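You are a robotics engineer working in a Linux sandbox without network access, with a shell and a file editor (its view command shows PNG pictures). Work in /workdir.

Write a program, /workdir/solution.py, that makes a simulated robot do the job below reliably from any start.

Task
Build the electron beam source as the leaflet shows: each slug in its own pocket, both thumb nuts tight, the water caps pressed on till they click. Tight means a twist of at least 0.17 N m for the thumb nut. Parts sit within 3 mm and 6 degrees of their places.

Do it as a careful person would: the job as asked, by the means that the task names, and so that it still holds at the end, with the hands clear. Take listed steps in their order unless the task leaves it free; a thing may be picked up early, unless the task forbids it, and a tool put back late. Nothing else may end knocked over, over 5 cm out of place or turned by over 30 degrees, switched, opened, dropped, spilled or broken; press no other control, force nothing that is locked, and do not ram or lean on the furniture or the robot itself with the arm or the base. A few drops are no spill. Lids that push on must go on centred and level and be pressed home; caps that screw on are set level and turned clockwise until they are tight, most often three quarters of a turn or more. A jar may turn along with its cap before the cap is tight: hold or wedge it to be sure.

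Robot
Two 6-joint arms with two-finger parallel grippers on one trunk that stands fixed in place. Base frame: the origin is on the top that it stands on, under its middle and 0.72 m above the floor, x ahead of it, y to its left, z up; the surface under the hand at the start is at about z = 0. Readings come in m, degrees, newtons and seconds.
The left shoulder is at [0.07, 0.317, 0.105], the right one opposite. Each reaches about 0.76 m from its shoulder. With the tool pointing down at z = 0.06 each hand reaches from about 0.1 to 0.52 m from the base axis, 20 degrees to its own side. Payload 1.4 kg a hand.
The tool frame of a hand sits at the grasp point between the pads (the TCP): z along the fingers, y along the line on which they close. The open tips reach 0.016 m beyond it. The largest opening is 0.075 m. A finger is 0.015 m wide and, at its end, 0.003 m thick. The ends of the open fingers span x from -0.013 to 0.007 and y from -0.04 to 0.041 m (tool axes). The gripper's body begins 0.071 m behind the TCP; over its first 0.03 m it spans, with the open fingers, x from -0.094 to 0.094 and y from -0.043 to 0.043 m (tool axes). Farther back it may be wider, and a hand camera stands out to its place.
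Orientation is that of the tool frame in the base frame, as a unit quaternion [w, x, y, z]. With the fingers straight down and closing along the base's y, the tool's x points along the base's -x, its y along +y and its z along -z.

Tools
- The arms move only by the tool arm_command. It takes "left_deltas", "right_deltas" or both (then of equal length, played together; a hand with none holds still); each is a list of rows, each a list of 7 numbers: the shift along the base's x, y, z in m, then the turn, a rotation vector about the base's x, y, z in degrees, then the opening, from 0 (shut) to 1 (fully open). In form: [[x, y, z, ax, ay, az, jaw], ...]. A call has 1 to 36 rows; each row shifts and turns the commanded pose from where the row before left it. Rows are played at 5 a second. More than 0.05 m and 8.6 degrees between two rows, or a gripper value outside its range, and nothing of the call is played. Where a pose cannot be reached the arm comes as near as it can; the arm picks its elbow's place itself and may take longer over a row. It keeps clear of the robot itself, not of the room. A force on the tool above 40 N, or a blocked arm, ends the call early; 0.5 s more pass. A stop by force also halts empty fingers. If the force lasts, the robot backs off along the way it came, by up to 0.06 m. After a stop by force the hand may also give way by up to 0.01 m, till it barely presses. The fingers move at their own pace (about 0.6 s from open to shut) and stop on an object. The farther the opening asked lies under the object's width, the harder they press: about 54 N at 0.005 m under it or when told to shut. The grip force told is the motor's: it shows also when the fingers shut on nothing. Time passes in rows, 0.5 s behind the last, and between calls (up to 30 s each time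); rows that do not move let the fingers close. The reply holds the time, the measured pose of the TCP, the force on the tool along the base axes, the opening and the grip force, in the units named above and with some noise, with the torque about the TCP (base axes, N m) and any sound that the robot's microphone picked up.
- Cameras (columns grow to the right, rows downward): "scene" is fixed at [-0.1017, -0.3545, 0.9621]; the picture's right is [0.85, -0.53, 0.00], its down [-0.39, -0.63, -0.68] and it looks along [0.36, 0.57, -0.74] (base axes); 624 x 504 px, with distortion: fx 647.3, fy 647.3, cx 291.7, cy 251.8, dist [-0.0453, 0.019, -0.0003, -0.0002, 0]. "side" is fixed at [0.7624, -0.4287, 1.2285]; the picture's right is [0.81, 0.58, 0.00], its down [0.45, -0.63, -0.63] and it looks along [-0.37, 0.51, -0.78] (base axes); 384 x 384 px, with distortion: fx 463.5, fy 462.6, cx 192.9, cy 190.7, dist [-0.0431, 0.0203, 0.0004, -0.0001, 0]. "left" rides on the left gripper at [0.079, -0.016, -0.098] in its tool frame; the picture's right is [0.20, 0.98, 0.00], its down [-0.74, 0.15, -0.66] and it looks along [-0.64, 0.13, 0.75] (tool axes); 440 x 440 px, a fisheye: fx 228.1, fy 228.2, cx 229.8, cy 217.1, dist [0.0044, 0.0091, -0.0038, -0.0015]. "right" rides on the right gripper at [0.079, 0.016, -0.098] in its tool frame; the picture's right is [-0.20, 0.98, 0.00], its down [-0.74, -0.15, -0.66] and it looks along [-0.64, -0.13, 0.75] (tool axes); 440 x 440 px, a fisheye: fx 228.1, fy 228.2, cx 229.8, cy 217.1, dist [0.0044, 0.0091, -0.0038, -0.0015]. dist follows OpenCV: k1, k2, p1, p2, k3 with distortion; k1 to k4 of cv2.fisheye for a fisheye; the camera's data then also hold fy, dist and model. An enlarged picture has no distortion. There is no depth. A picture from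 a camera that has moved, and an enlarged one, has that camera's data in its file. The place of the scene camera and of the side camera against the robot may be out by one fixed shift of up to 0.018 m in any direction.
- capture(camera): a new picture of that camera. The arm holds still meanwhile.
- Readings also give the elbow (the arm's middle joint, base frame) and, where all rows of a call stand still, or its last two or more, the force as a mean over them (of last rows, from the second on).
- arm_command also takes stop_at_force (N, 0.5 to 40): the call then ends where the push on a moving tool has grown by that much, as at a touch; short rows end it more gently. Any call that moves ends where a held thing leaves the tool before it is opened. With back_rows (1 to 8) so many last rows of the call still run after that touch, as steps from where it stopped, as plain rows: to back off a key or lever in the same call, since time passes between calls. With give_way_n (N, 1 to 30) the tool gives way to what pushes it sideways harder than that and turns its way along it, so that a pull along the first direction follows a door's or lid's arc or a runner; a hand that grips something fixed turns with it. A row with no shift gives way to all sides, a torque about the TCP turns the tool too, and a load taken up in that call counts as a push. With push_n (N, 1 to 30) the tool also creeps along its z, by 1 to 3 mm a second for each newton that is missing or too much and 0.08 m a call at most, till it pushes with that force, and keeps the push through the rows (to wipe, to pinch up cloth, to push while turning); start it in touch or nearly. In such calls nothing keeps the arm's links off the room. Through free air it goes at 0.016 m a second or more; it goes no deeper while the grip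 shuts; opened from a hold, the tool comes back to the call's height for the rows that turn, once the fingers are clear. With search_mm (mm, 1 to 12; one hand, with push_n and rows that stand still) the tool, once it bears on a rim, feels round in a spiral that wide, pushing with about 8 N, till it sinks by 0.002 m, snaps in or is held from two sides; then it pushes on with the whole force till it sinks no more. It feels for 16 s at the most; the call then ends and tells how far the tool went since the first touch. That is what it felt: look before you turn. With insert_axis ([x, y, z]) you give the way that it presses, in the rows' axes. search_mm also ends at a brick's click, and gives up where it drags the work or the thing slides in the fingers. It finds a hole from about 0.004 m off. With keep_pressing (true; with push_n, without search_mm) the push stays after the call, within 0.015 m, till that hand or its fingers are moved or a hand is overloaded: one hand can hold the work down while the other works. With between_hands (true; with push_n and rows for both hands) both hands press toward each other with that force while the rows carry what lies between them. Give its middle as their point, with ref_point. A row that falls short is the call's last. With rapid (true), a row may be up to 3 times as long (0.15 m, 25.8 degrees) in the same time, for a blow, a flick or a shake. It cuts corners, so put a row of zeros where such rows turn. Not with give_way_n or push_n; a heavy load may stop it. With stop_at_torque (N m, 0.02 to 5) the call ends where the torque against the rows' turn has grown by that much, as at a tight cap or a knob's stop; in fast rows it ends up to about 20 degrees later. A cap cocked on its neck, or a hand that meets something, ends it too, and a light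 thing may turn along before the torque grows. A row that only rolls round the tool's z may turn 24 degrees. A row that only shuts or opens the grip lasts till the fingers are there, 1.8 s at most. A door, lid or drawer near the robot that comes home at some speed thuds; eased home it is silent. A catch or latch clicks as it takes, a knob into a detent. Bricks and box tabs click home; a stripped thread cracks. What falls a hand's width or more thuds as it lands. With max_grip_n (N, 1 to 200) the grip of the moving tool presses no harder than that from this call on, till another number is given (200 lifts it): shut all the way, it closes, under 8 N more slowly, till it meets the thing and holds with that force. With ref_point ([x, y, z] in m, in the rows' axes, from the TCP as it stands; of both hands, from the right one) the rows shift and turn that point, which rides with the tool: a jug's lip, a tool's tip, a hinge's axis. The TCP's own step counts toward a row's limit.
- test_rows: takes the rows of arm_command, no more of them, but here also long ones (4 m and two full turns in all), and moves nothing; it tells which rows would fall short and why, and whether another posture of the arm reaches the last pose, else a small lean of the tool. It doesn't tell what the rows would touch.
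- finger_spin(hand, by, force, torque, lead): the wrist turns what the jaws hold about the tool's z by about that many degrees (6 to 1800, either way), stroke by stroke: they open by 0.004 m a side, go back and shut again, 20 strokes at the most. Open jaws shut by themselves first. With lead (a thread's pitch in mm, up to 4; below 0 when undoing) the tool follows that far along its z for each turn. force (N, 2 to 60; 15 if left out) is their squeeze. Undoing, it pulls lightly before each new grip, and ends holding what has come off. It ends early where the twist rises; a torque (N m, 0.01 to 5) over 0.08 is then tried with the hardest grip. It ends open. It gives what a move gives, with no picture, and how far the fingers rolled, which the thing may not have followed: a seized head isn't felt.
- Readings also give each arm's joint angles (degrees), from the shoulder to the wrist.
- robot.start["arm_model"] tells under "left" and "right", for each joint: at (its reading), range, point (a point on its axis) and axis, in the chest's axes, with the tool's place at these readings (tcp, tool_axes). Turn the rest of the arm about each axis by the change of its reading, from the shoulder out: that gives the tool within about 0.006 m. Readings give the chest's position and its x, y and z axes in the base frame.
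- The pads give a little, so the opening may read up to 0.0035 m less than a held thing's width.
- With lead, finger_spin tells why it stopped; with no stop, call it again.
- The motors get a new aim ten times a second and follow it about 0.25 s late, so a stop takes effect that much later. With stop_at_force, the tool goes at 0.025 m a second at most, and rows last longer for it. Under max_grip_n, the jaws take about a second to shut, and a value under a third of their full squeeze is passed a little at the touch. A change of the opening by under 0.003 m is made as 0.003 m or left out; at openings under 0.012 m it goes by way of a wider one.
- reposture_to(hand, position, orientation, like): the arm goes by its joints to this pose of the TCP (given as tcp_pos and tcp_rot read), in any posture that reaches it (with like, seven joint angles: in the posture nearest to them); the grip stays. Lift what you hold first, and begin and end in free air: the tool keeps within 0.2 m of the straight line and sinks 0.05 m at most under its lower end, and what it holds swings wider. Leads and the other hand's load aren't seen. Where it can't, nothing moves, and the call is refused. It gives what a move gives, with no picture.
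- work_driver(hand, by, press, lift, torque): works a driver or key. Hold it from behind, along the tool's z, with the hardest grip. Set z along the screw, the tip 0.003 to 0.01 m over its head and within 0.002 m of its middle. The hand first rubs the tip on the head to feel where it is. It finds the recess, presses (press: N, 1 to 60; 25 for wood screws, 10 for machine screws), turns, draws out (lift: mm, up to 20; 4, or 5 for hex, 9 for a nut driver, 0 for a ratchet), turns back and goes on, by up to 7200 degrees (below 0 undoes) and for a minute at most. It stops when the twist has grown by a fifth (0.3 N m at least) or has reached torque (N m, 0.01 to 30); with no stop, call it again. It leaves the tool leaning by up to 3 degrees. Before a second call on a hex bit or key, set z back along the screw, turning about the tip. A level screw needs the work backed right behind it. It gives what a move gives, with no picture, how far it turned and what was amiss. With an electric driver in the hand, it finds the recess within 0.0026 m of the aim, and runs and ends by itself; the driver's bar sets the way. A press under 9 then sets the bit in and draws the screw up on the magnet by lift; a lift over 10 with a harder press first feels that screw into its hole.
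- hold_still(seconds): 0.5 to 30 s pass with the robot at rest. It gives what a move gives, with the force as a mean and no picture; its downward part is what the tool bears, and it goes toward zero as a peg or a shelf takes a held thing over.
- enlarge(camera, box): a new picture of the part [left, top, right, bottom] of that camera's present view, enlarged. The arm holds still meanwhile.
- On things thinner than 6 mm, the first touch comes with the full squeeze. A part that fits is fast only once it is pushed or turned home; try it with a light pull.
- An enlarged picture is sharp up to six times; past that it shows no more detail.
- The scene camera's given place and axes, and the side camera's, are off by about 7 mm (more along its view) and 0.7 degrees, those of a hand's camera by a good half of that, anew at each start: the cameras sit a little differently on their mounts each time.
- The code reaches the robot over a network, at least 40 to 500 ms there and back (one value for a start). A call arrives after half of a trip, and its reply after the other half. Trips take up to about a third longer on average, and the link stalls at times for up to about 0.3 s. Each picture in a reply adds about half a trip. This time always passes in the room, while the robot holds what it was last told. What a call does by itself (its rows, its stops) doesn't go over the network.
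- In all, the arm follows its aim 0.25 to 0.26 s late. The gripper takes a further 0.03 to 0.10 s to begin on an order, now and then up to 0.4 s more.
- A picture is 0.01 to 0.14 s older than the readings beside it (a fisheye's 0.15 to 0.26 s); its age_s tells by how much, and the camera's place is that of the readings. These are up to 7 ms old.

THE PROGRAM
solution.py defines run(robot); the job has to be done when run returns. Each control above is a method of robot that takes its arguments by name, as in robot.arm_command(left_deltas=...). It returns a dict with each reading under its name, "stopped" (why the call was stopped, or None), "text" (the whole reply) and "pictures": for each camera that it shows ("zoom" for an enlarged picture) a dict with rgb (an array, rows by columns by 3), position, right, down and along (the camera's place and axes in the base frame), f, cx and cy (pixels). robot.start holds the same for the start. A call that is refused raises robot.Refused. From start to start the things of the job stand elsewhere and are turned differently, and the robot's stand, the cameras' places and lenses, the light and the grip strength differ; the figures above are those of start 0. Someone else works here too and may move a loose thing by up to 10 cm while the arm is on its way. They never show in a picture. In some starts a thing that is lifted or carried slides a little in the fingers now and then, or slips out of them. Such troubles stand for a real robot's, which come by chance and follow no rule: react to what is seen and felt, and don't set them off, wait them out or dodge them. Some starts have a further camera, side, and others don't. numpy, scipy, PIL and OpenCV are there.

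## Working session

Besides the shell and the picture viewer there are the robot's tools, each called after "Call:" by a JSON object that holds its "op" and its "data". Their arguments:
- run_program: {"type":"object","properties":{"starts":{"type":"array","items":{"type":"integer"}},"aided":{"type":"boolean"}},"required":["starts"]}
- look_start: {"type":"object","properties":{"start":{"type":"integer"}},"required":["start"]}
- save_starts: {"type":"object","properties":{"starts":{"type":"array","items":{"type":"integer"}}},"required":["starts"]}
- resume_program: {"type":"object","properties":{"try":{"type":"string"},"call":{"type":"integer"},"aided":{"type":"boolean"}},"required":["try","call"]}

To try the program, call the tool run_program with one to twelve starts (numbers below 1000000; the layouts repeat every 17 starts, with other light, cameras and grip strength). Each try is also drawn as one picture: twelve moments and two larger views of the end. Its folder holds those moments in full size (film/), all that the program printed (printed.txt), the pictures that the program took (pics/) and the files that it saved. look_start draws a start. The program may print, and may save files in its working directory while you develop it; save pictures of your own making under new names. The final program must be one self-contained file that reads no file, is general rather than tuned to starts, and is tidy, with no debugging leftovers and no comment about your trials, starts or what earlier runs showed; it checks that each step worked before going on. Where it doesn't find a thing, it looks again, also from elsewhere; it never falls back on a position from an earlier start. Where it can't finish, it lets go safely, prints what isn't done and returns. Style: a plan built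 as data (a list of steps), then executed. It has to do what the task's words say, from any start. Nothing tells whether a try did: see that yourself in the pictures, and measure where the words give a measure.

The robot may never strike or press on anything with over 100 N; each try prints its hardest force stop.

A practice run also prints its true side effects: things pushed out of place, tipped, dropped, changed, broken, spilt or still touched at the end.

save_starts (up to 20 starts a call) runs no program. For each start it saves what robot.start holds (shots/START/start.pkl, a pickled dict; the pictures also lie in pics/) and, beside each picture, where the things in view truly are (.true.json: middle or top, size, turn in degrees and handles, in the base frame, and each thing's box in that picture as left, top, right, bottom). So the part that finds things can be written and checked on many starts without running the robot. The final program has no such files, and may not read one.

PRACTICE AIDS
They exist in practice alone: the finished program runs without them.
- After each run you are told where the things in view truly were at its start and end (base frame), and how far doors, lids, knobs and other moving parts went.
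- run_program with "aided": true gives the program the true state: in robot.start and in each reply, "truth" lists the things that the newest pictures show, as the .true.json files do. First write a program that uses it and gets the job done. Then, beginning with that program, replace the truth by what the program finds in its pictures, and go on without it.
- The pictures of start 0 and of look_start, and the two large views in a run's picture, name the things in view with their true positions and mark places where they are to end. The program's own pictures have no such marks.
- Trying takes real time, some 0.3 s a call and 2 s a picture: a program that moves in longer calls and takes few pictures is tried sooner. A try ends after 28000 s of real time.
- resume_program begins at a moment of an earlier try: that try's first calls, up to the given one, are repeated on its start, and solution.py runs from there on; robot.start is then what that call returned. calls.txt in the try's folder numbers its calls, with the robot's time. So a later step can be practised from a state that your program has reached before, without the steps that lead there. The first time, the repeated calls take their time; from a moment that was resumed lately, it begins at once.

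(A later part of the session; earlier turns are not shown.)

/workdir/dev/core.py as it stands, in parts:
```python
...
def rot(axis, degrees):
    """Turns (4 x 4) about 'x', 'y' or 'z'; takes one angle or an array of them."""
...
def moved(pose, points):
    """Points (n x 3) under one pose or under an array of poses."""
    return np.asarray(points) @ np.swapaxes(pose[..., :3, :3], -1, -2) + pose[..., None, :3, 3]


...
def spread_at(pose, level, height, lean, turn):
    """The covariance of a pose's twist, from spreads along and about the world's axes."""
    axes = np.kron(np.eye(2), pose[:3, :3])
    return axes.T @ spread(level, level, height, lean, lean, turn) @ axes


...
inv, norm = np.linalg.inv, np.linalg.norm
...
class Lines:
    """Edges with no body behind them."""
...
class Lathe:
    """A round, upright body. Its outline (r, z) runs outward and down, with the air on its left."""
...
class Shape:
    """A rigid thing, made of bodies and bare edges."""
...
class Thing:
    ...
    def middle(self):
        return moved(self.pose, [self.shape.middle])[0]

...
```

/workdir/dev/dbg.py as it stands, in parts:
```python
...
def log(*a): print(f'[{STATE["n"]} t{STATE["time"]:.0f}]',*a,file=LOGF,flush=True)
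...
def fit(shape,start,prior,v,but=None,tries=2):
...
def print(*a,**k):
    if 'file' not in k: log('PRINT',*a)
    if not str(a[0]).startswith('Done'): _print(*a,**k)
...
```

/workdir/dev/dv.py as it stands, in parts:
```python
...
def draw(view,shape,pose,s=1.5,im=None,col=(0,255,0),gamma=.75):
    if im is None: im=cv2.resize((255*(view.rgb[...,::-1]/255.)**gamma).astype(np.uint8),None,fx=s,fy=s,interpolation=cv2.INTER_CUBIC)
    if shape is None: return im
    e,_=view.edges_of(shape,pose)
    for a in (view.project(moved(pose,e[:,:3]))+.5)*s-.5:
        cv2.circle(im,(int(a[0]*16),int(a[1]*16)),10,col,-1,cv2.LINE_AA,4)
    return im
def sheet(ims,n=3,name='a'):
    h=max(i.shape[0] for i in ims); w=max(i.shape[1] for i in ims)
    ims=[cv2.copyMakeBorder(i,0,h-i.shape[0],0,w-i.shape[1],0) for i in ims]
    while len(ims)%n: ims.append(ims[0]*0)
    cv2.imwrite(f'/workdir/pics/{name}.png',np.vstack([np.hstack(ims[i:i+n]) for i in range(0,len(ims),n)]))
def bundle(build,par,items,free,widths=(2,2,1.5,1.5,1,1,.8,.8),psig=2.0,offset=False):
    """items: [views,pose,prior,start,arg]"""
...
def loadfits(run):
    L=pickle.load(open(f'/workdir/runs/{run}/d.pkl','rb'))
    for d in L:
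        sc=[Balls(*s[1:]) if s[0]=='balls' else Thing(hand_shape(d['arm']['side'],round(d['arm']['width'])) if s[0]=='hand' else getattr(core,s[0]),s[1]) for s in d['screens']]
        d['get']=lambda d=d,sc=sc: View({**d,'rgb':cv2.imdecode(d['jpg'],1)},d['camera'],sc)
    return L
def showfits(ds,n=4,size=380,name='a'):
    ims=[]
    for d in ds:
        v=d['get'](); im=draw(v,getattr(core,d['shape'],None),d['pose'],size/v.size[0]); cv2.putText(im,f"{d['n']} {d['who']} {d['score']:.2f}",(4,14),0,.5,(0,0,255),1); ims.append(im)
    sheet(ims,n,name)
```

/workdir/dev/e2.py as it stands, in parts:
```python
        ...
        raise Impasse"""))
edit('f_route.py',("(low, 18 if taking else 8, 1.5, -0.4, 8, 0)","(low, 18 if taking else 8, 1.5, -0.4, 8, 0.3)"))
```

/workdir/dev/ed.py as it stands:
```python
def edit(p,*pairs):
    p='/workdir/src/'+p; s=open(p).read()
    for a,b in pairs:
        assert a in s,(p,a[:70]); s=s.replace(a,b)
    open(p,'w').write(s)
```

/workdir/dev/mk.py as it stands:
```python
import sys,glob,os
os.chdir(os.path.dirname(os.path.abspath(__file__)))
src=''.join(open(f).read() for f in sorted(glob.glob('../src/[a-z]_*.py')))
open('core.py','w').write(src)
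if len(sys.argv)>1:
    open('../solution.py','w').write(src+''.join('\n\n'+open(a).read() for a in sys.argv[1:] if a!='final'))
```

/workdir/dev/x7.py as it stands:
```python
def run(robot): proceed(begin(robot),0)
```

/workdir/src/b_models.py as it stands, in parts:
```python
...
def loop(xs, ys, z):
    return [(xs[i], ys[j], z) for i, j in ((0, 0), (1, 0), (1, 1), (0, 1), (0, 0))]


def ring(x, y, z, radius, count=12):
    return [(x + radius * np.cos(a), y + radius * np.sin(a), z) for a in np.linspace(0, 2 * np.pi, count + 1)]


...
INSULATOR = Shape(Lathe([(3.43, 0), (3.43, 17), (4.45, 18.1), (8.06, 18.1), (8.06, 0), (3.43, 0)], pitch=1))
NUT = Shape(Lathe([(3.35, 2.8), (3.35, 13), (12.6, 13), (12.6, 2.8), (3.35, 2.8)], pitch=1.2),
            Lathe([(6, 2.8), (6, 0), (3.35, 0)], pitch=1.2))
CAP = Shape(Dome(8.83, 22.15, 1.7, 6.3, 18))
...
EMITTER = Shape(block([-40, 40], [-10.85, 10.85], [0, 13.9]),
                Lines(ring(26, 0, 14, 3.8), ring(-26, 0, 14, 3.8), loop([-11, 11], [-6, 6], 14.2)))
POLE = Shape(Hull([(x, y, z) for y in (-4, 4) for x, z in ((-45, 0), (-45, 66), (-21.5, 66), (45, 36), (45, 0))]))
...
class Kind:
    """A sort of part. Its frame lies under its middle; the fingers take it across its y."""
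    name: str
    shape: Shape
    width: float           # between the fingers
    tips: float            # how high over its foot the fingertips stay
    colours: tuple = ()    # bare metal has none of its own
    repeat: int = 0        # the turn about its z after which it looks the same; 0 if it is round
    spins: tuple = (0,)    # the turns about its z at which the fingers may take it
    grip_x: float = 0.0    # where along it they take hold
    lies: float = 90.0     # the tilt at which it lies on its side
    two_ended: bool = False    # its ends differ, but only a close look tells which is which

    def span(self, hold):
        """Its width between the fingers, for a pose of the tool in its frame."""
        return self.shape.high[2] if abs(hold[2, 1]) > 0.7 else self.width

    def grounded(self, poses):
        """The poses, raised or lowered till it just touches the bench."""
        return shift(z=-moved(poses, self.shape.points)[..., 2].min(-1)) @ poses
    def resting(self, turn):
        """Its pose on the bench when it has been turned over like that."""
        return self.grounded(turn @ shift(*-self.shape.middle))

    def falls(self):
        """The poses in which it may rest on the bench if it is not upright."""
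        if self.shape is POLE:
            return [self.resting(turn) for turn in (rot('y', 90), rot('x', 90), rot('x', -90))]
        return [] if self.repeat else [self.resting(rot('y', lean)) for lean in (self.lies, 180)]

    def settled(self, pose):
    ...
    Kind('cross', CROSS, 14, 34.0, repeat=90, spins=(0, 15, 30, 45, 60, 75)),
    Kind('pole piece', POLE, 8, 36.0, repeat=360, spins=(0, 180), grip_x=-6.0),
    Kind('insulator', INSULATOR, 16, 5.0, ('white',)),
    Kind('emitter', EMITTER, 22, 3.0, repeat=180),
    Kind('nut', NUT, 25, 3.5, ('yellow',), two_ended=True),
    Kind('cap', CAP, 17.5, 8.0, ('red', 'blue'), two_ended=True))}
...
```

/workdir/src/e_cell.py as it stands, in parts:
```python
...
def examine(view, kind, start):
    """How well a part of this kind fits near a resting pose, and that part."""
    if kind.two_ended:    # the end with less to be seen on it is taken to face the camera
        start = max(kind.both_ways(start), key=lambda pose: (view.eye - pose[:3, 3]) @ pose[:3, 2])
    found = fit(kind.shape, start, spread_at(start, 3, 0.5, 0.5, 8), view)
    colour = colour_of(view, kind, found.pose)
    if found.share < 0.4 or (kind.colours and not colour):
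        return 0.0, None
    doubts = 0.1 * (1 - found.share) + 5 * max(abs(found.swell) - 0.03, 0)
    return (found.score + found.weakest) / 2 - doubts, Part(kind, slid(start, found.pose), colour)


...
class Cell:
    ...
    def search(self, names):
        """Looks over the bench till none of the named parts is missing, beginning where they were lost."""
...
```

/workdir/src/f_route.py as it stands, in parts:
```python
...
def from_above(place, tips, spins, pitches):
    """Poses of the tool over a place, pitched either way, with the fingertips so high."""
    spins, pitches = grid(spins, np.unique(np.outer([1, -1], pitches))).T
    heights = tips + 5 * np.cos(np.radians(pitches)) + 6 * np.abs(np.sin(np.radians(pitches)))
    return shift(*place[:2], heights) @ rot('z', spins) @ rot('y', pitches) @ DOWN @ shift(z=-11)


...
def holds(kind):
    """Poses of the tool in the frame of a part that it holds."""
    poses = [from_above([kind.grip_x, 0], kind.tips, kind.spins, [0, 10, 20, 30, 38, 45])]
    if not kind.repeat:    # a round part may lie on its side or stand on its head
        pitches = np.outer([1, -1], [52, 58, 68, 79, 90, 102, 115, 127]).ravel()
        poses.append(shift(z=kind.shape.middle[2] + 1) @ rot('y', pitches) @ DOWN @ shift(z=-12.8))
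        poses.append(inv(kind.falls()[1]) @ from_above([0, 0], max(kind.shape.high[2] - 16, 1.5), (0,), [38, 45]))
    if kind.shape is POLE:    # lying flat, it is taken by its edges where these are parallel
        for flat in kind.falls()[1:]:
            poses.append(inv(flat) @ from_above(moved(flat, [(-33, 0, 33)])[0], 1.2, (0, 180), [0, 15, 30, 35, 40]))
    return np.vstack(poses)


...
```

View /workdir/pics/a.png

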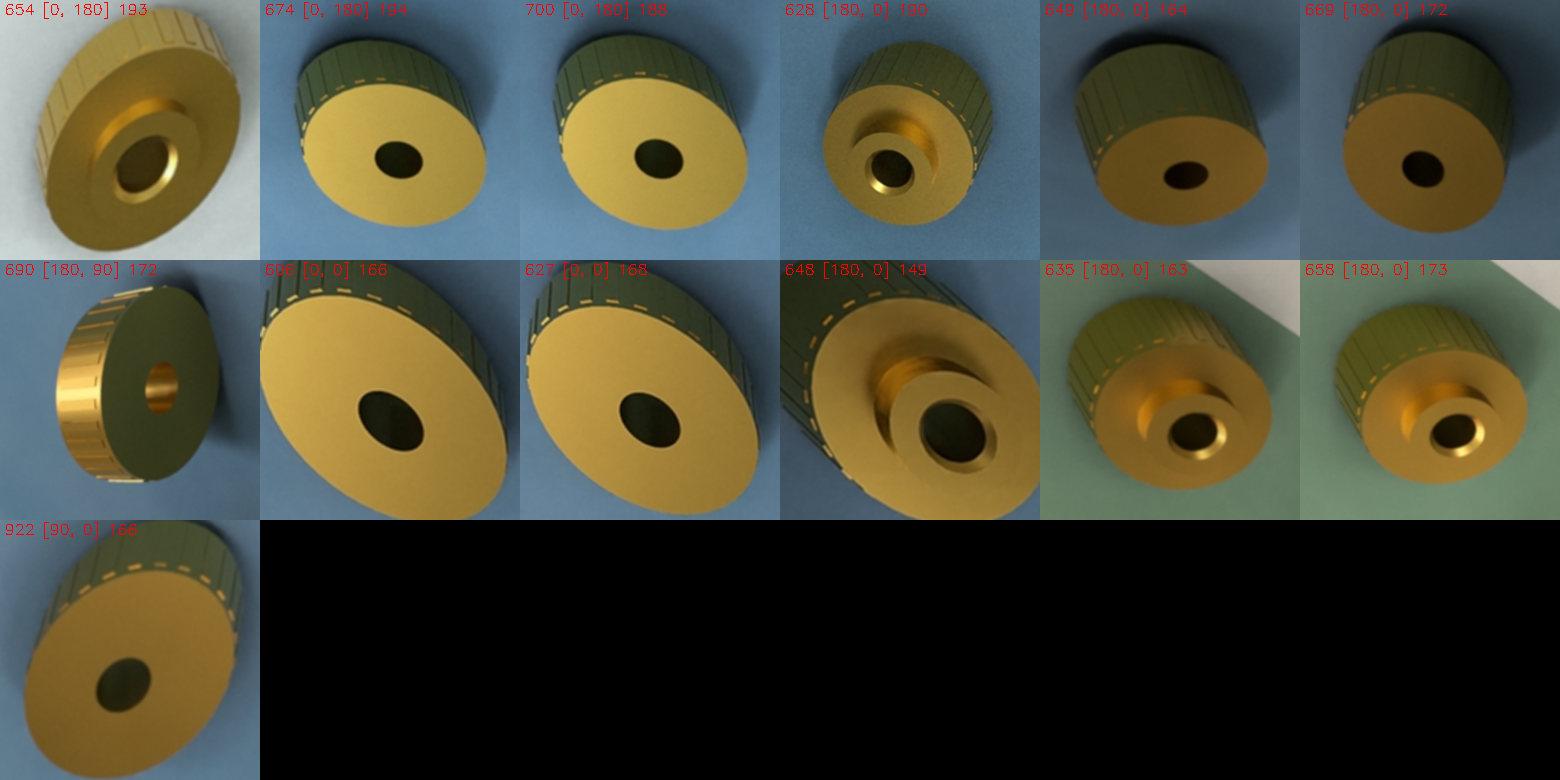

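```bash
cd /workdir/dev; cat ../src/a_geometry.py; cat > t39.py <<'E'
from dv import *
ds=[]
for s,ns in ((64,[654]),(65,[628,690]),(66,[648]),(67,[635,658])):
    ds+=[d for d in loadfits(f'035_start{s}') if d['who']=='tell_ends' and d['n'] in ns]
showfits(ds,4,380)
keep=[]
for s in (64,65,66,67):
    keep+=[{k:v for k,v in d.items() if k!='get'}|{'run':s} for d in loadfits(f'035_start{s}') if d['shape'] in('NUT','EMITTER')]
os.makedirs('/workdir/runs/900_nuts',exist_ok=True); pickle.dump([d for d in keep if d['shape']=='NUT'],open('/workdir/runs/900_nuts/d.pkl','wb'))
os.makedirs('/workdir/runs/901_emit',exist_ok=True); pickle.dump([d for d in keep if d['shape']!='NUT'],open('/workdir/runs/901_emit/d.pkl','wb'))
E
sed -i 's#/workdir/runs/900_nuts#/workdir/dev/set_nuts#g; s#/workdir/runs/901_emit#/workdir/dev/set_emit#g' t39.py; python t39.py; ls -la set_*/
```

```text
"""Builds the electron beam source that the leaflet shows.

Lengths are in mm and angles in degrees. The world frame lies on the bench under the middle of the
source's base plate. Things are found by fitting their edges to pictures, and the plate serves as
the reference against which the cameras and the arms are calibrated while they work.
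"""
from collections import Counter, namedtuple
from dataclasses import dataclass
from functools import lru_cache
from typing import Callable, NamedTuple

import cv2
import numpy as np
from scipy.sparse.csgraph import dijkstra
from scipy.spatial import ConvexHull
from scipy.spatial.transform import Rotation


class Trouble(Exception):
    """Something did not go as intended."""
    weight = 1    # how many tries it uses up


class Impasse(Trouble):
    """A trouble that another try is unlikely to get round."""
    weight = 5


# ------------------------------------------------------------------------------------------ poses

def rot(axis, degrees):
    """Turns (4 x 4) about 'x', 'y' or 'z'; takes one angle or an array of them."""
    angle = np.radians(degrees)
    i, j = {'x': (1, 2), 'y': (2, 0), 'z': (0, 1)}[axis]
    out = np.zeros(np.shape(angle) + (4, 4)) + np.eye(4)
    out[..., i, i] = out[..., j, j] = np.cos(angle)
    out[..., j, i], out[..., i, j] = np.sin(angle), -np.sin(angle)
    return out


def shift(x=0.0, y=0.0, z=0.0):
    out = np.zeros(np.shape(x + y + z) + (4, 4)) + np.eye(4)
    out[..., 0, 3], out[..., 1, 3], out[..., 2, 3] = x, y, z
    return out


def twist(v):
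    """The pose with the shift v[:3] and the rotation vector v[3:]."""
    out = shift(*v[:3])
    out[:3, :3] = cv2.Rodrigues(np.radians(np.asarray(v[3:6], float)))[0]
    return out


def untwist(pose):
    return np.concatenate([pose[..., :3, 3], Rotation.from_matrix(pose[..., :3, :3]).as_rotvec(degrees=True)], -1)


def step_between(a, b):
    """Shift and turn, along the outer axes, that lead from pose a to pose b."""
    return np.r_[b[:3, 3] - a[:3, 3], untwist(b @ inv(a))[3:]]


def stepped(pose, step):
    out = twist(np.r_[0, 0, 0, step[3:]]) @ pose
    out[:3, 3] = pose[:3, 3] + step[:3]
    return out


def moved(pose, points):
    """Points (n x 3) under one pose or under an array of poses."""
    return np.asarray(points) @ np.swapaxes(pose[..., :3, :3], -1, -2) + pose[..., None, :3, 3]


def frame(right, down, along, position):
    out = shift(*position)
    out[:3, :3] = Rotation.from_matrix(np.transpose([right, down, along])).as_matrix()
    return out


def tilt(pose):
    return np.degrees(np.arccos(np.clip(pose[2, 2], -1, 1)))


def heading(vector):
    return np.degrees(np.arctan2(vector[1], vector[0]))


def spread(*sigmas):
    return np.diag(np.square(np.array(sigmas, float)))


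def spread_at(pose, level, height, lean, turn):
    """The covariance of a pose's twist, from spreads along and about the world's axes."""
    axes = np.kron(np.eye(2), pose[:3, :3])
    return axes.T @ spread(level, level, height, lean, lean, turn) @ axes


def grid(*axes):
    return np.stack(np.meshgrid(*axes, indexing='ij'), -1).reshape(-1, len(axes)).astype(float)


def unit(v):
    return v / (norm(v, axis=-1, keepdims=True) + 1e-12)


inv, norm = np.linalg.inv, np.linalg.norm


# ----------------------------------------------------------------------------------------- shapes

def line(a, b, pitch):
    """Rows of point, direction and a nudge out of the material, along a straight edge."""
    a, b = np.array(a, float), np.array(b, float)
    count = max(2, int(norm(b - a) / pitch))
    points = a + (np.arange(count)[:, None] + 0.5) / count * (b - a)
    return np.c_[points, np.tile(unit(b - a), (count, 1)), np.zeros((count, 3))]


class Lines:
    """Edges with no body behind them."""

    def __init__(self, *paths, pitch=2.0):
        self.fixed = np.vstack([line(a, b, pitch) for path in paths for a, b in zip(path, path[1:])])

    def edges(self, eye):
        return self.fixed


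class Hull:
    """A convex body."""

    def __init__(self, corners, pitch=2.0):
        self.corners = np.array(corners, float)
        hull = ConvexHull(self.corners)
        self.planes = np.unique(hull.equations.round(5), axis=0)
        rows = [np.zeros((0, 9))]
        for i, others in enumerate(hull.neighbors):
            for k, j in enumerate(others):
                if pitch and j > i and hull.equations[i, :3] @ hull.equations[j, :3] < 0.97:
                    rows.append(line(*self.corners[np.delete(hull.simplices[i], k)], pitch))
        self.fixed = np.vstack(rows)

    def edges(self, eye):
        return self.fixed

    def hides(self, points, eye):
        near = points @ self.planes[:, :3].T + self.planes[:, 3] + 0.15
        rate = (eye - points) @ self.planes[:, :3].T + 1e-9
        crossing = -near / rate
        return np.where(rate < 0, crossing, 0).max(1).clip(0) < np.where(rate > 0, crossing, 1).min(1).clip(None, 1)

    def distance(self, points):
        return (points @ self.planes[:, :3].T + self.planes[:, 3]).max(1)


def block(xs, ys, zs, pitch=2.0):
    return Hull(grid(xs, ys, zs), pitch)


class Lathe:
    """A round, upright body. Its outline (r, z) runs outward and down, with the air on its left."""

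    def __init__(self, outline, x=0.0, y=0.0, pitch=1.5):
        self.outline, self.at, self.pitch = np.array(outline, float), np.array([x, y, 0.0]), pitch
        self.normals = unit(np.diff(self.outline, axis=0))[:, ::-1] * [-1, 1]
        self.radius, self.bottom, self.top = self.outline[:, 0].max(), *np.sort(self.outline[:, 1])[[0, -1]]
        self.corners = self.at + grid([-self.radius, self.radius], [-self.radius, self.radius], [self.bottom, self.top])
        rows = [np.zeros((0, 9))]
        for k, (r, z) in enumerate(self.outline):
            if r > 0 and pitch:
                count = max(12, int(2 * np.pi * r / pitch))
                angle = (np.arange(count) + 0.5) * 2 * np.pi / count
                c, s, one = np.cos(angle), np.sin(angle), np.ones(count)
                out, up = 0.15 * unit(self.normals[max(k - 1, 0):k + 1].sum(0))
                rows.append(np.c_[x + r * c, y + r * s, z * one, -s, c, 0 * one, out * c, out * s, up * one])
        self.fixed = np.vstack(rows)

    def edges(self, eye):
        """The circles, and the sides where they turn away from the eye."""
        rows, eye = [self.fixed], eye - self.at
        for (r0, z0), (r1, z1), (out, up) in zip(self.outline, self.outline[1:], self.normals):
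            cosine = (r0 - up * (eye[2] - z0) / out) / (norm(eye[:2]) + 1e-9) if out > 0.9 else 2
            if self.pitch and abs(cosine) < 1 and z0 - z1 > 3:
                for angle in np.arctan2(eye[1], eye[0]) + np.array([-1, 1]) * np.arccos(cosine):
                    way = np.array([np.cos(angle), np.sin(angle), 0])
                    side = line(self.at + r0 * way + [0, 0, z0], self.at + r1 * way + [0, 0, z1], self.pitch)
                    side[:, 6:] = 0.15 * way
                    rows.append(side)
        return np.vstack(rows)

    def hides(self, points, eye):
        p, d = points - self.at, eye - points + 1e-9
        pp, pd, dd = (p[:, :2] ** 2).sum(1), (p[:, :2] * d[:, :2]).sum(1), (d[:, :2] ** 2).sum(1)
        hidden = np.zeros(len(p), bool)
        for (r0, z0), (r1, z1) in zip(self.outline, self.outline[1:]):
            if abs(z1 - z0) < 1e-6:
                t = (z0 - p[:, 2]) / d[:, 2]
                square = pp + 2 * t * pd + t * t * dd
                hidden |= (t > 0) & (t < 1) & ((square - r0 * r0) * (square - r1 * r1) <= 0)
                continue
            slope = (r1 - r0) / (z1 - z0)
            radius, rate = r0 + slope * (p[:, 2] - z0), slope * d[:, 2]
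            a, b = dd - rate * rate + 1e-9, pd - radius * rate
            square = b * b - a * (pp - radius * radius)
            for root in (-1, 1):
                t = (root * np.sqrt(np.abs(square)) - b) / a
                z = p[:, 2] + t * d[:, 2]
                hidden |= (square > 0) & (t > 0) & (t < 1) & ((z - z0) * (z - z1) <= 0)
        return hidden

    def distance(self, points):
        out = (norm(points[:, :2] - self.at[:2], axis=1) - self.radius).clip(0)
        up = np.maximum(points[:, 2] - self.top, self.bottom - points[:, 2])
        return np.where(out > 0, np.hypot(out, up.clip(0)), up)


class Dome(Lathe):
    """A cup that stands upside down, with a rounded shoulder."""

    def __init__(self, radius, height, fillet, bore, depth):
        super().__init__([(0, height), (radius - fillet, height), (radius, height - fillet), (radius, 0),
                          (bore, 0), (bore, depth), (0, depth)], pitch=1)
        self.fillet, self.mouth = fillet, self.fixed[self.fixed[:, 2] < 1]
        self.hubs = self.fixed[self.fixed[:, 2] > height - 1e-6] - [0, 0, fillet, 0, 0, 0, 0, 0, 0]

    def edges(self, eye):
        """The mouth, and the side and the shoulder where they turn away from the eye."""
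        radial, sight = unit(self.hubs[:, :3] * [1, 1, 0]), unit(eye - self.hubs[:, :3])
        out, up = (sight * radial).sum(1)[:, None], sight[:, 2:]
        normals = unit(np.abs(up) * radial + np.abs(out) * [0, 0, 1])
        shoulder = np.c_[self.hubs[:, :3] + self.fillet * normals, unit(np.cross(normals, sight)), 0.15 * normals]
        return np.vstack([self.mouth, shoulder[(out * up)[:, 0] < 0], super().edges(eye)[len(self.fixed):]])


class Shape:
    """A rigid thing, made of bodies and bare edges."""

    def __init__(self, *pieces):
        self.pieces = pieces
        self.bodies = [piece for piece in pieces if not isinstance(piece, Lines)]
        self.bounds = [(b.corners.mean(0), norm(b.corners - b.corners.mean(0), axis=1).max()) for b in self.bodies]
        self.corners = np.vstack([body.corners for body in self.bodies] or [piece.fixed[:, :3] for piece in pieces])
        self.low, self.high = self.corners.min(0), self.corners.max(0)
        self.middle = (self.low + self.high) / 2
        self.points = np.vstack([piece.fixed[:, :3] for piece in pieces])

    def edges(self, eye):
        """The edges that the thing does not itself hide from the eye."""
        rows = np.vstack([piece.edges(eye) for piece in self.pieces])
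        return rows[~self.hides(rows[:, :3] + rows[:, 6:], eye)]

    def hides(self, points, eye):
        hidden, rays = np.zeros(len(points), bool), unit(points - eye)
        for body, (middle, radius) in zip(self.bodies, self.bounds):
            way = middle - eye
            near = np.flatnonzero(~hidden & (way @ way - (rays @ way) ** 2 < radius ** 2))
            if len(near):
                hidden[near] = body.hides(points[near], eye)
        return hidden

    def distance(self, points):
        return np.min([body.distance(points) for body in self.bodies], axis=0)


class Thing:
    """A shape at a pose."""

    def __init__(self, shape, pose):
        self.shape, self.pose = shape, pose

    @property
    def middle(self):
        return moved(self.pose, [self.shape.middle])[0]

    @property
    def corners(self):
        return moved(self.pose, self.shape.corners)

    def hides(self, points, eye):
        back = inv(self.pose)
        return self.shape.hides(moved(back, points), moved(back, [eye])[0])

    def gaps(self, points, radii, cap):
        """How far balls are from the thing; anything over cap is given as cap."""
        local, out = moved(inv(self.pose), points), np.full(len(points), float(cap))
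        near = np.maximum(self.shape.low - local, local - self.shape.high).max(1) - radii < cap
        if near.any():
            out[near] = np.minimum(self.shape.distance(local[near]) - radii[near], cap)
        return out


class Balls:
    """Balls that wrap an arm."""

    def __init__(self, middles, radii):
        self.middles, self.radii = middles, radii

    def hides(self, points, eye):
        ways = self.middles - eye
        along = np.clip(unit(points - eye) @ ways.T, 0, norm(points - eye, axis=1)[:, None])
        return ((ways ** 2).sum(1) - 2 * along * (unit(points - eye) @ ways.T) + along ** 2 < self.radii ** 2).any(1)

    def gaps(self, points, radii, cap):
        squares = (points ** 2).sum(1)[:, None] - 2 * points @ self.middles.T + (self.middles ** 2).sum(1)
        return np.minimum((np.sqrt(squares.clip(0)) - self.radii).min(1) - radii, cap)


set_emit/:
total 13664
drwxr-xr-x 2 agent agent     4096 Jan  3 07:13 .
drwxr-xr-x 4 agent agent     4096 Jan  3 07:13 ..
-rw-r--r-- 1 agent agent 13980224 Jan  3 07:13 d.pkl

set_nuts/:
total 42932
drwxr-xr-x 2 agent agent     4096 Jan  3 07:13 .
drwxr-xr-x 4 agent agent     4096 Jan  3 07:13 ..
-rw-r--r-- 1 agent agent 43950333 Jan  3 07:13 d.pkl
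```

View /workdir/pics/a.png

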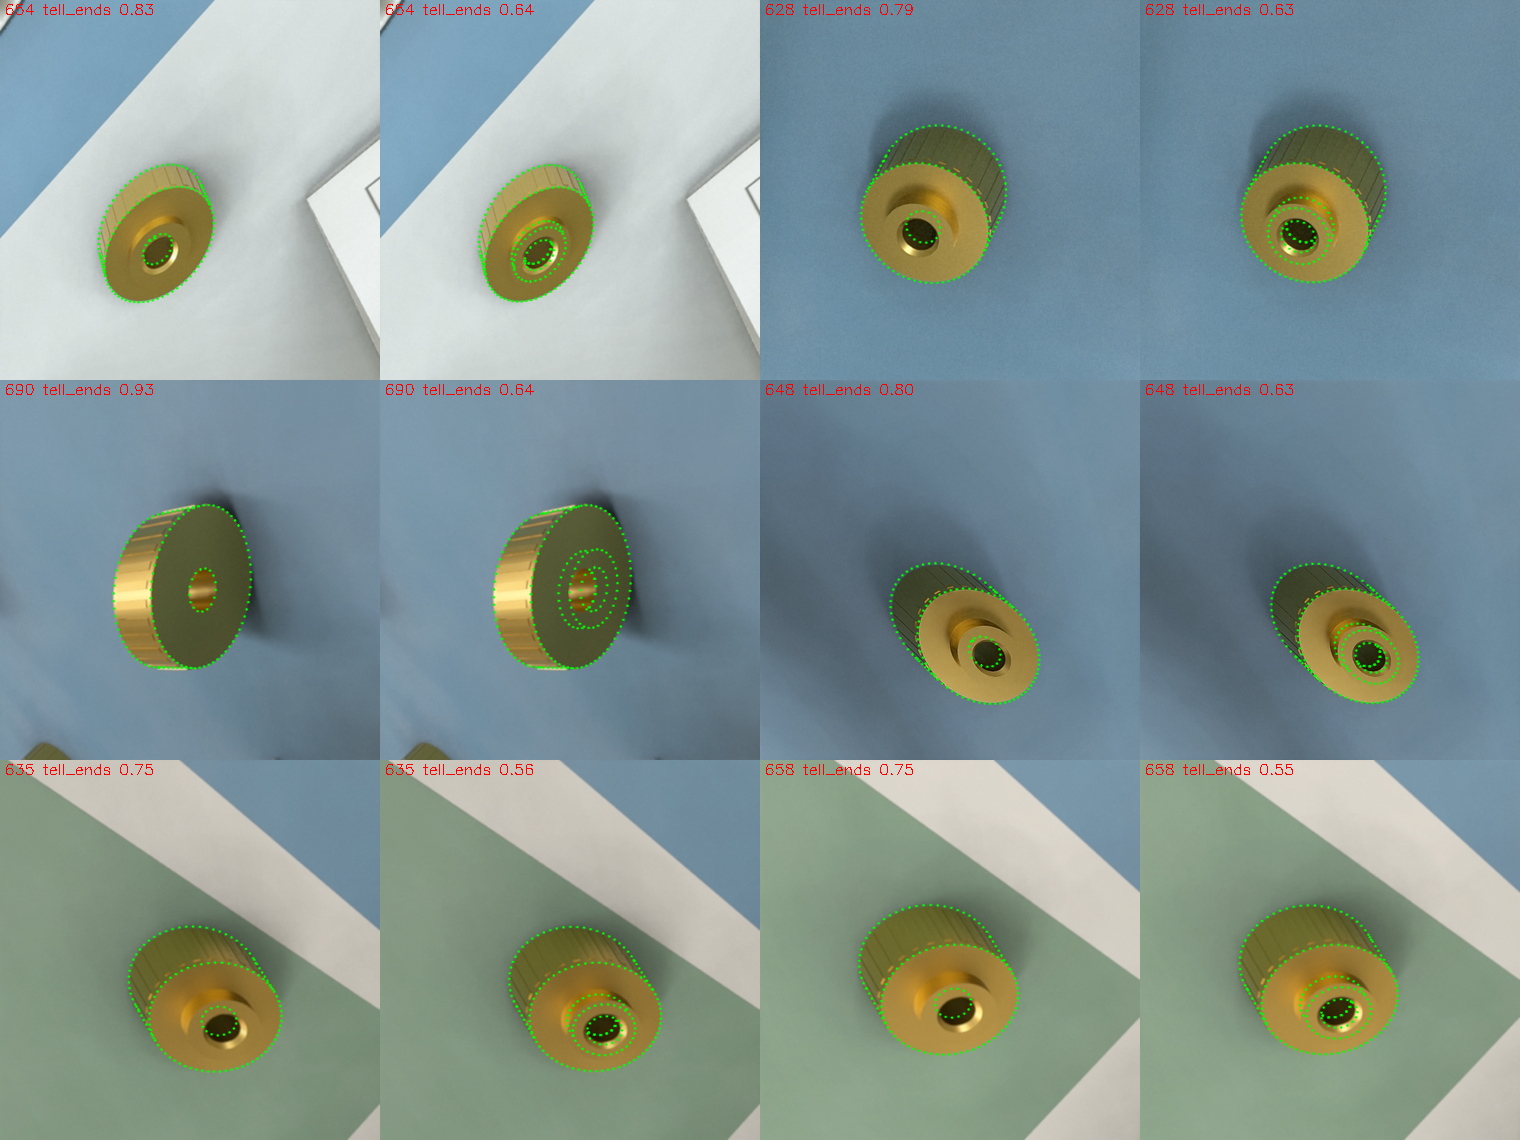

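```bash
cd /workdir/dev; cat > t40.py <<'E'
from dv import *
import core
L=loadfits('../dev/set_nuts')
inverted=[(64,654),(65,628),(66,648),(67,635),(67,658)]
T=[d for d in L if d['who']=='tell_ends']
def build(p,a=None):
    return Shape(Lathe([(p['rc'],0),(p['ri'],p['zc']),(p['ri'],13),(p['R'],13),(p['R'],p['zb']),(p['rb'],p['zb']),(p['rb'],0),(p['rc'],0)],pitch=1.2))
items=[]
for a,b in zip(T[::2],T[1::2]):
    d=b if (a['run'],a['n']) in inverted else a
    items.append([[d['get']()],d['pose'],spread_at(d['pose'],4,1.5,.5,6),d['pose'],None])
par=bundle(build,dict(rc=4.4,ri=3.35,zc=1.1,R=12.6,zb=4,rb=7),items,['rc','ri','zc','zb','rb'])
S=build(par); sheet([draw(it[0][0],S,it[1],1.6)[150:650,150:650] for it in items[:1]+items[3:7]+items[9:12]],4)
print([it[1][2,3].round(1) for it in items], items[0][0][0].size)
E
python t40.py
```

```text
score 0.835 off [-0. -0.] rc=4.19(0.01) ri=3.32(0.01) zc=0.99(0.04) zb=3.09(0.02) rb=7.09(0.01)
[np.float64(11.9), np.float64(0.3), np.float64(-0.2), np.float64(9.8), np.float64(0.2), np.float64(0.4), np.float64(12.4), np.float64(-2.7), np.float64(-2.1), np.float64(9.5), np.float64(12.3), np.float64(12.3), np.float64(-0.7)] [440 440]
```

View /workdir/pics/a.png

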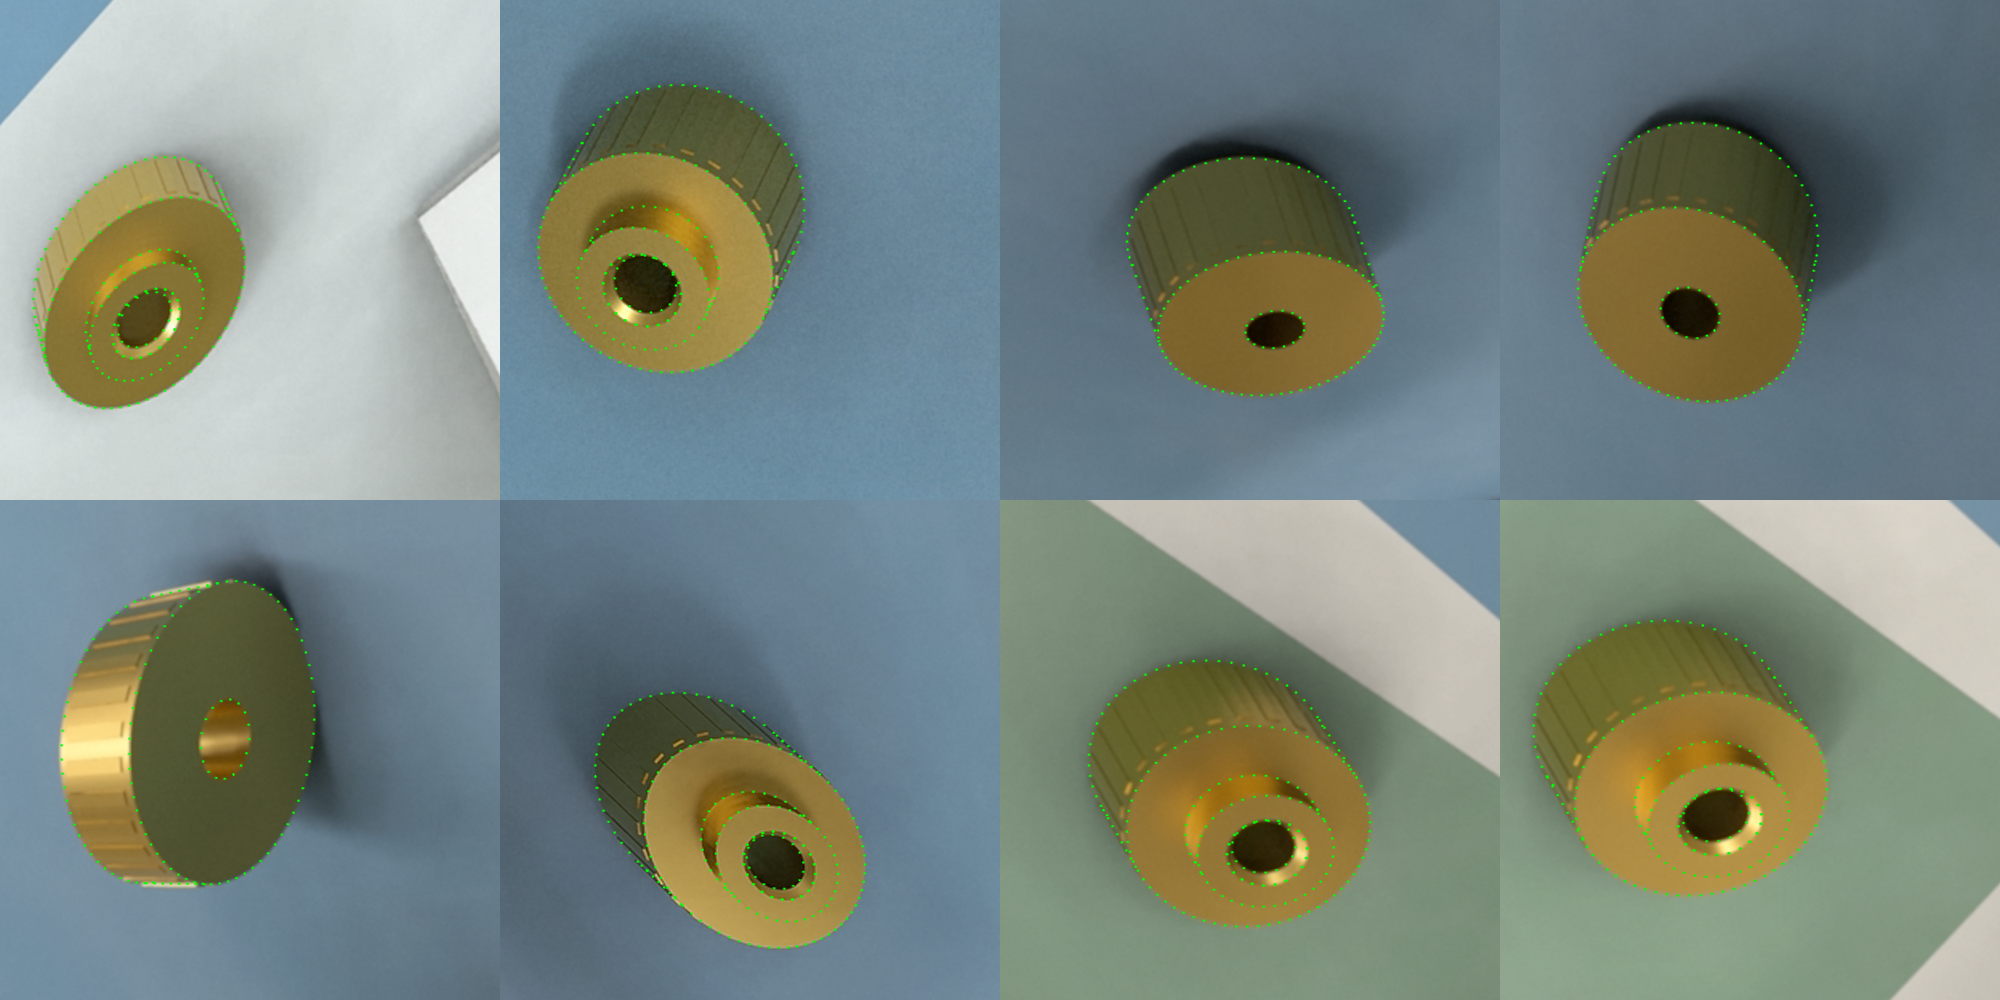

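```bash
cd /workdir/dev; cat > e1.py <<'E'
from ed import edit
edit('b_models.py',
("""NUT = Shape(Lathe([(3.35, 2.8), (3.35, 13), (12.6, 13), (12.6, 2.8), (3.35, 2.8)], pitch=1.2),
            Lathe([(6, 2.8), (6, 0), (3.35, 0)], pitch=1.2))""",
"""NUT = Shape(Lathe([(3.33, 3), (3.33, 13), (12.6, 13), (12.6, 3), (3.33, 3)], pitch=1.2),
            Lathe([(7.1, 3), (7.1, 0), (4.2, 0), (3.33, 1), (0, 1)], pitch=1.2))"""))
E
python e1.py; python mk.py dbg.py x7.py; cat > t41.py <<'E'
from dv import *
L=loadfits('../dev/set_nuts')
T=[d for d in L if d['who']=='tell_ends']
for a,b in zip(T[::2],T[1::2]):
    v=a['get'](); F=[fit(NUT,d['start'],d['prior'],v,None,4) for d in (a,b)]
    print(a['run'],a['n'],[(round(f.score,2),round(f.evidence),round(f.evidence/(2*f.score-1)*(f.score-.4))) for f in F])
L=loadfits('../dev/set_emit')
for d in L:
    if d['run'] in (64,66): print(d['run'],d['n'],d['who'],round(d['score'],2),[t['tilt'] for t in d['truth'] if 'emit' in t['name']],end='; ')
C=[d for d in L if d['who']=='confirm']
ds=[]
for r in (64,65,66,67): c=[d for d in C if d['run']==r]; ds+=[c[0],c[-1]]
sheet([cv2.resize(d['get']().rgb[...,::-1],(330,330)) for d in ds],4)
E
python t41.py | sed 's/np.float64//g'
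```

```text
64 654 [((0.82), 87, 57), ((0.83), 138, 90)]
64 674 [((0.93), 112, 69), ((0.54), 17, 29)]
64 700 [((0.93), 111, 68), ((0.53), 13, 28)]
65 628 [((0.83), 86, 56), ((0.81), 128, 85)]
65 649 [((0.91), 108, 67), ((0.54), 15, 28)]
65 669 [((0.9), 105, 66), ((0.52), 9, 26)]
65 690 [((0.92), 110, 68), ((0.52), 8, 25)]
66 606 [((0.92), 115, 71), ((0.53), 11, 27)]
66 627 [((0.88), 105, 66), ((0.5), 2, 22)]
66 648 [((0.82), 83, 55), ((0.85), 144, 93)]
67 635 [((0.77), 70, 48), ((0.8), 124, 83)]
67 658 [((0.79), 76, 51), ((0.8), 124, 83)]
67 922 [((0.88), 104, 66), ((0.52), 7, 24)]
64 37 detect 0.89 [0]; 64 585 confirm 0.83 [0]; 64 587 confirm 0.8 [0]; 64 603 detect 0.75 [180]; 64 605 confirm 0.75 [180]; 64 607 confirm 0.7 [180]; 64 615 inspect_load 0.71 [179]; 64 615 inspect_load 0.71 [179]; 64 615 inspect_load 0.71 [179]; 64 623 inspect_load 0.7 [179]; 64 623 inspect_load 0.7 [179]; 64 623 inspect_load 0.7 [179]; 64 631 locate 0.72 [180]; 64 631 locate 0.72 [180]; 66 47 detect 0.94 [0]; 66 531 confirm 0.86 [0]; 66 533 confirm 0.83 [0]; 66 547 detect 0.69 [10]; 66 549 detect 0.73 [10]; 66 552 confirm 0.69 [10]; 66 554 confirm 0.7 [10]; 66 565 inspect_load 0.67 [179]; 66 565 inspect_load 0.67 [179]; 66 565 inspect_load 0.68 [179]; 66 569 inspect_load 0.71 [179]; 66 569 inspect_load 0.71 [179]; 66 569 inspect_load 0.71 [179]; 66 583 locate 0.74 [180]; 66 583 locate 0.74 [180]; 
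```

View /workdir/pics/a.png

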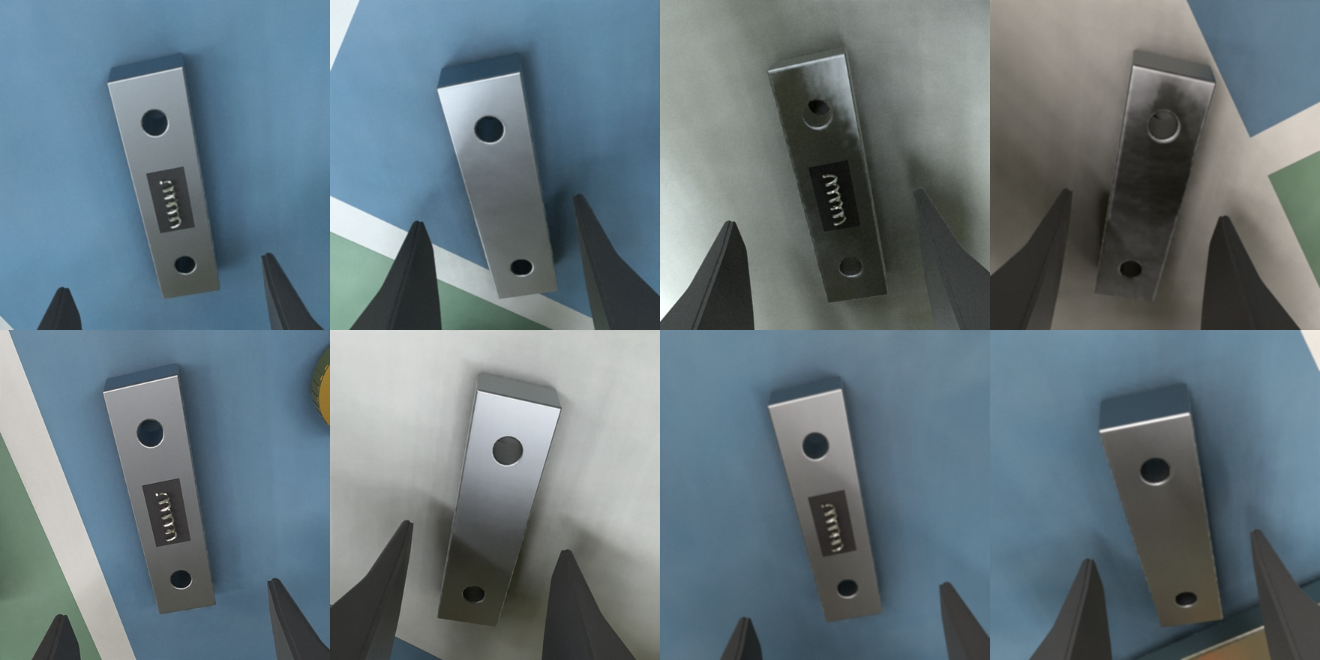

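```bash
cd /workdir/dev; cp -r ../src ../src_bak4; cat > e1.py <<'E'
from ed import edit
edit('b_models.py',
("""                Lines(ring(26, 0, 14, 3.8), ring(-26, 0, 14, 3.8), loop([-11, 11], [-6, 6], 14.2)))""",
"""                Lines(*[ring(x, 0, z, 3.8) for x in (26, -26) for z in (-0.1, 14)], loop([-11, 11], [-6, 6], 14.2)))"""),
("""    lies: float = 90.0     # the tilt at which it lies on its side
""","""    lies: float = 90.0     # the tilt at which it lies on its side, if it is round
    tumbles: tuple = ()    # otherwise: the turn that stands it on end, then those that lay it down
    lying_grip_x: float = 0.0  # where along it the fingers take hold then
"""),
("""        if self.shape is POLE:
            return [self.resting(turn) for turn in (rot('y', 90), rot('x', 90), rot('x', -90))]
        return [] if self.repeat else [self.resting(rot('y', lean)) for lean in (self.lies, 180)]
""","""        turns = self.tumbles if self.repeat else (('y', self.lies), ('y', 180))
        return [self.resting(rot(*turn)) for turn in turns]
"""),
("""    Kind('pole piece', POLE, 8, 36.0, repeat=360, spins=(0, 180), grip_x=-6.0),
""","""    Kind('pole piece', POLE, 8, 36.0, repeat=360, spins=(0, 180), grip_x=-6.0,
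         tumbles=(('y', 90), ('x', 90), ('x', -90)), lying_grip_x=-33.0),
"""),
("""    Kind('emitter', EMITTER, 22, 3.0, repeat=180),
""","""    Kind('emitter', EMITTER, 22, 3.0, repeat=180, tumbles=(('y', 90), ('x', 90), ('y', 180)), two_ended=True),
"""))
edit('f_route.py',
("""    if kind.shape is POLE:    # lying flat, it is taken by its edges where these are parallel
        for flat in kind.falls()[1:]:
            poses.append(inv(flat) @ from_above(moved(flat, [(-33, 0, 33)])[0], 1.2, (0, 180), [0, 15, 30, 35, 40]))
""","""    else:
        for lying in kind.falls()[1:]:
            spot = moved(lying, [(kind.lying_grip_x, 0, kind.shape.middle[2])])[0]
            poses.append(inv(lying) @ from_above(spot, max(2 * spot[2] - 11, 1.2), (0, 180), [0, 15, 30, 35, 40]))
"""))
edit('e_cell.py',
("# the end with less to be seen on it is taken to face the camera","# till a close look tells, its top is taken to face the camera"))
E
python e1.py; python mk.py dbg.py x7.py; cat > t42.py <<'E'
import re,glob,numpy as np
for f in sorted(glob.glob('/workdir/runs/02[27]*/log.txt')+glob.glob('/workdir/runs/03[345]*/log.txt')):
    out=[];n=0;first=False
    for l in open(f):
        if 'TAKE' in l: first=True;n+=1
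        m=re.search(r'fit inspect_load (\w+) (\S+) .*?\[(.*?)\]',l)
        if m and first and float(m[2])>.62:
            first=False; v=np.array(m[3].split(),float)
            if np.linalg.norm(v[:3])>4 or np.linalg.norm(v[3:])>4: out.append(f'{n}:{m[1]} {np.linalg.norm(v[:2]):.0f},{v[2]:.0f},{np.linalg.norm(v[3:]):.0f}d')
        if 'Trouble' in l and 'left the' in l or 'PRINT pole piece: the right arm was' in l: pend=True; out.append(f'{n}:DROP')
        if 'PRINT LOST' in l and out and out[-1].endswith('DROP'): out[-1]+=' '+l.split('LOST')[1].split('[')[0].strip()
    if out: print(f.split('/')[3],n,out[:8])
E
python t42.py
```

```text
022_start1 12 ['12:DROP pole piece']
022_start7 20 ['4:LINER 1,2,4d']
027_start17 17 ['17:DROP nut']
027_start21 18 ['16:DROP nut']
033_start31 23 ['4:LINER 2,4,0d']
033_start32 21 ['8:DROP cross', '16:DROP nut', '17:DROP nut']
034_start53 21 ['8:DROP orange slug', '14:POLE 2,-10,2d']
035_start65 25 ['12:DROP pole piece', '20:DROP nut', '20:DROP nut', '25:DROP nut', '25:DROP nut', '25:DROP nut', '25:DROP nut', '25:DROP nut']
```

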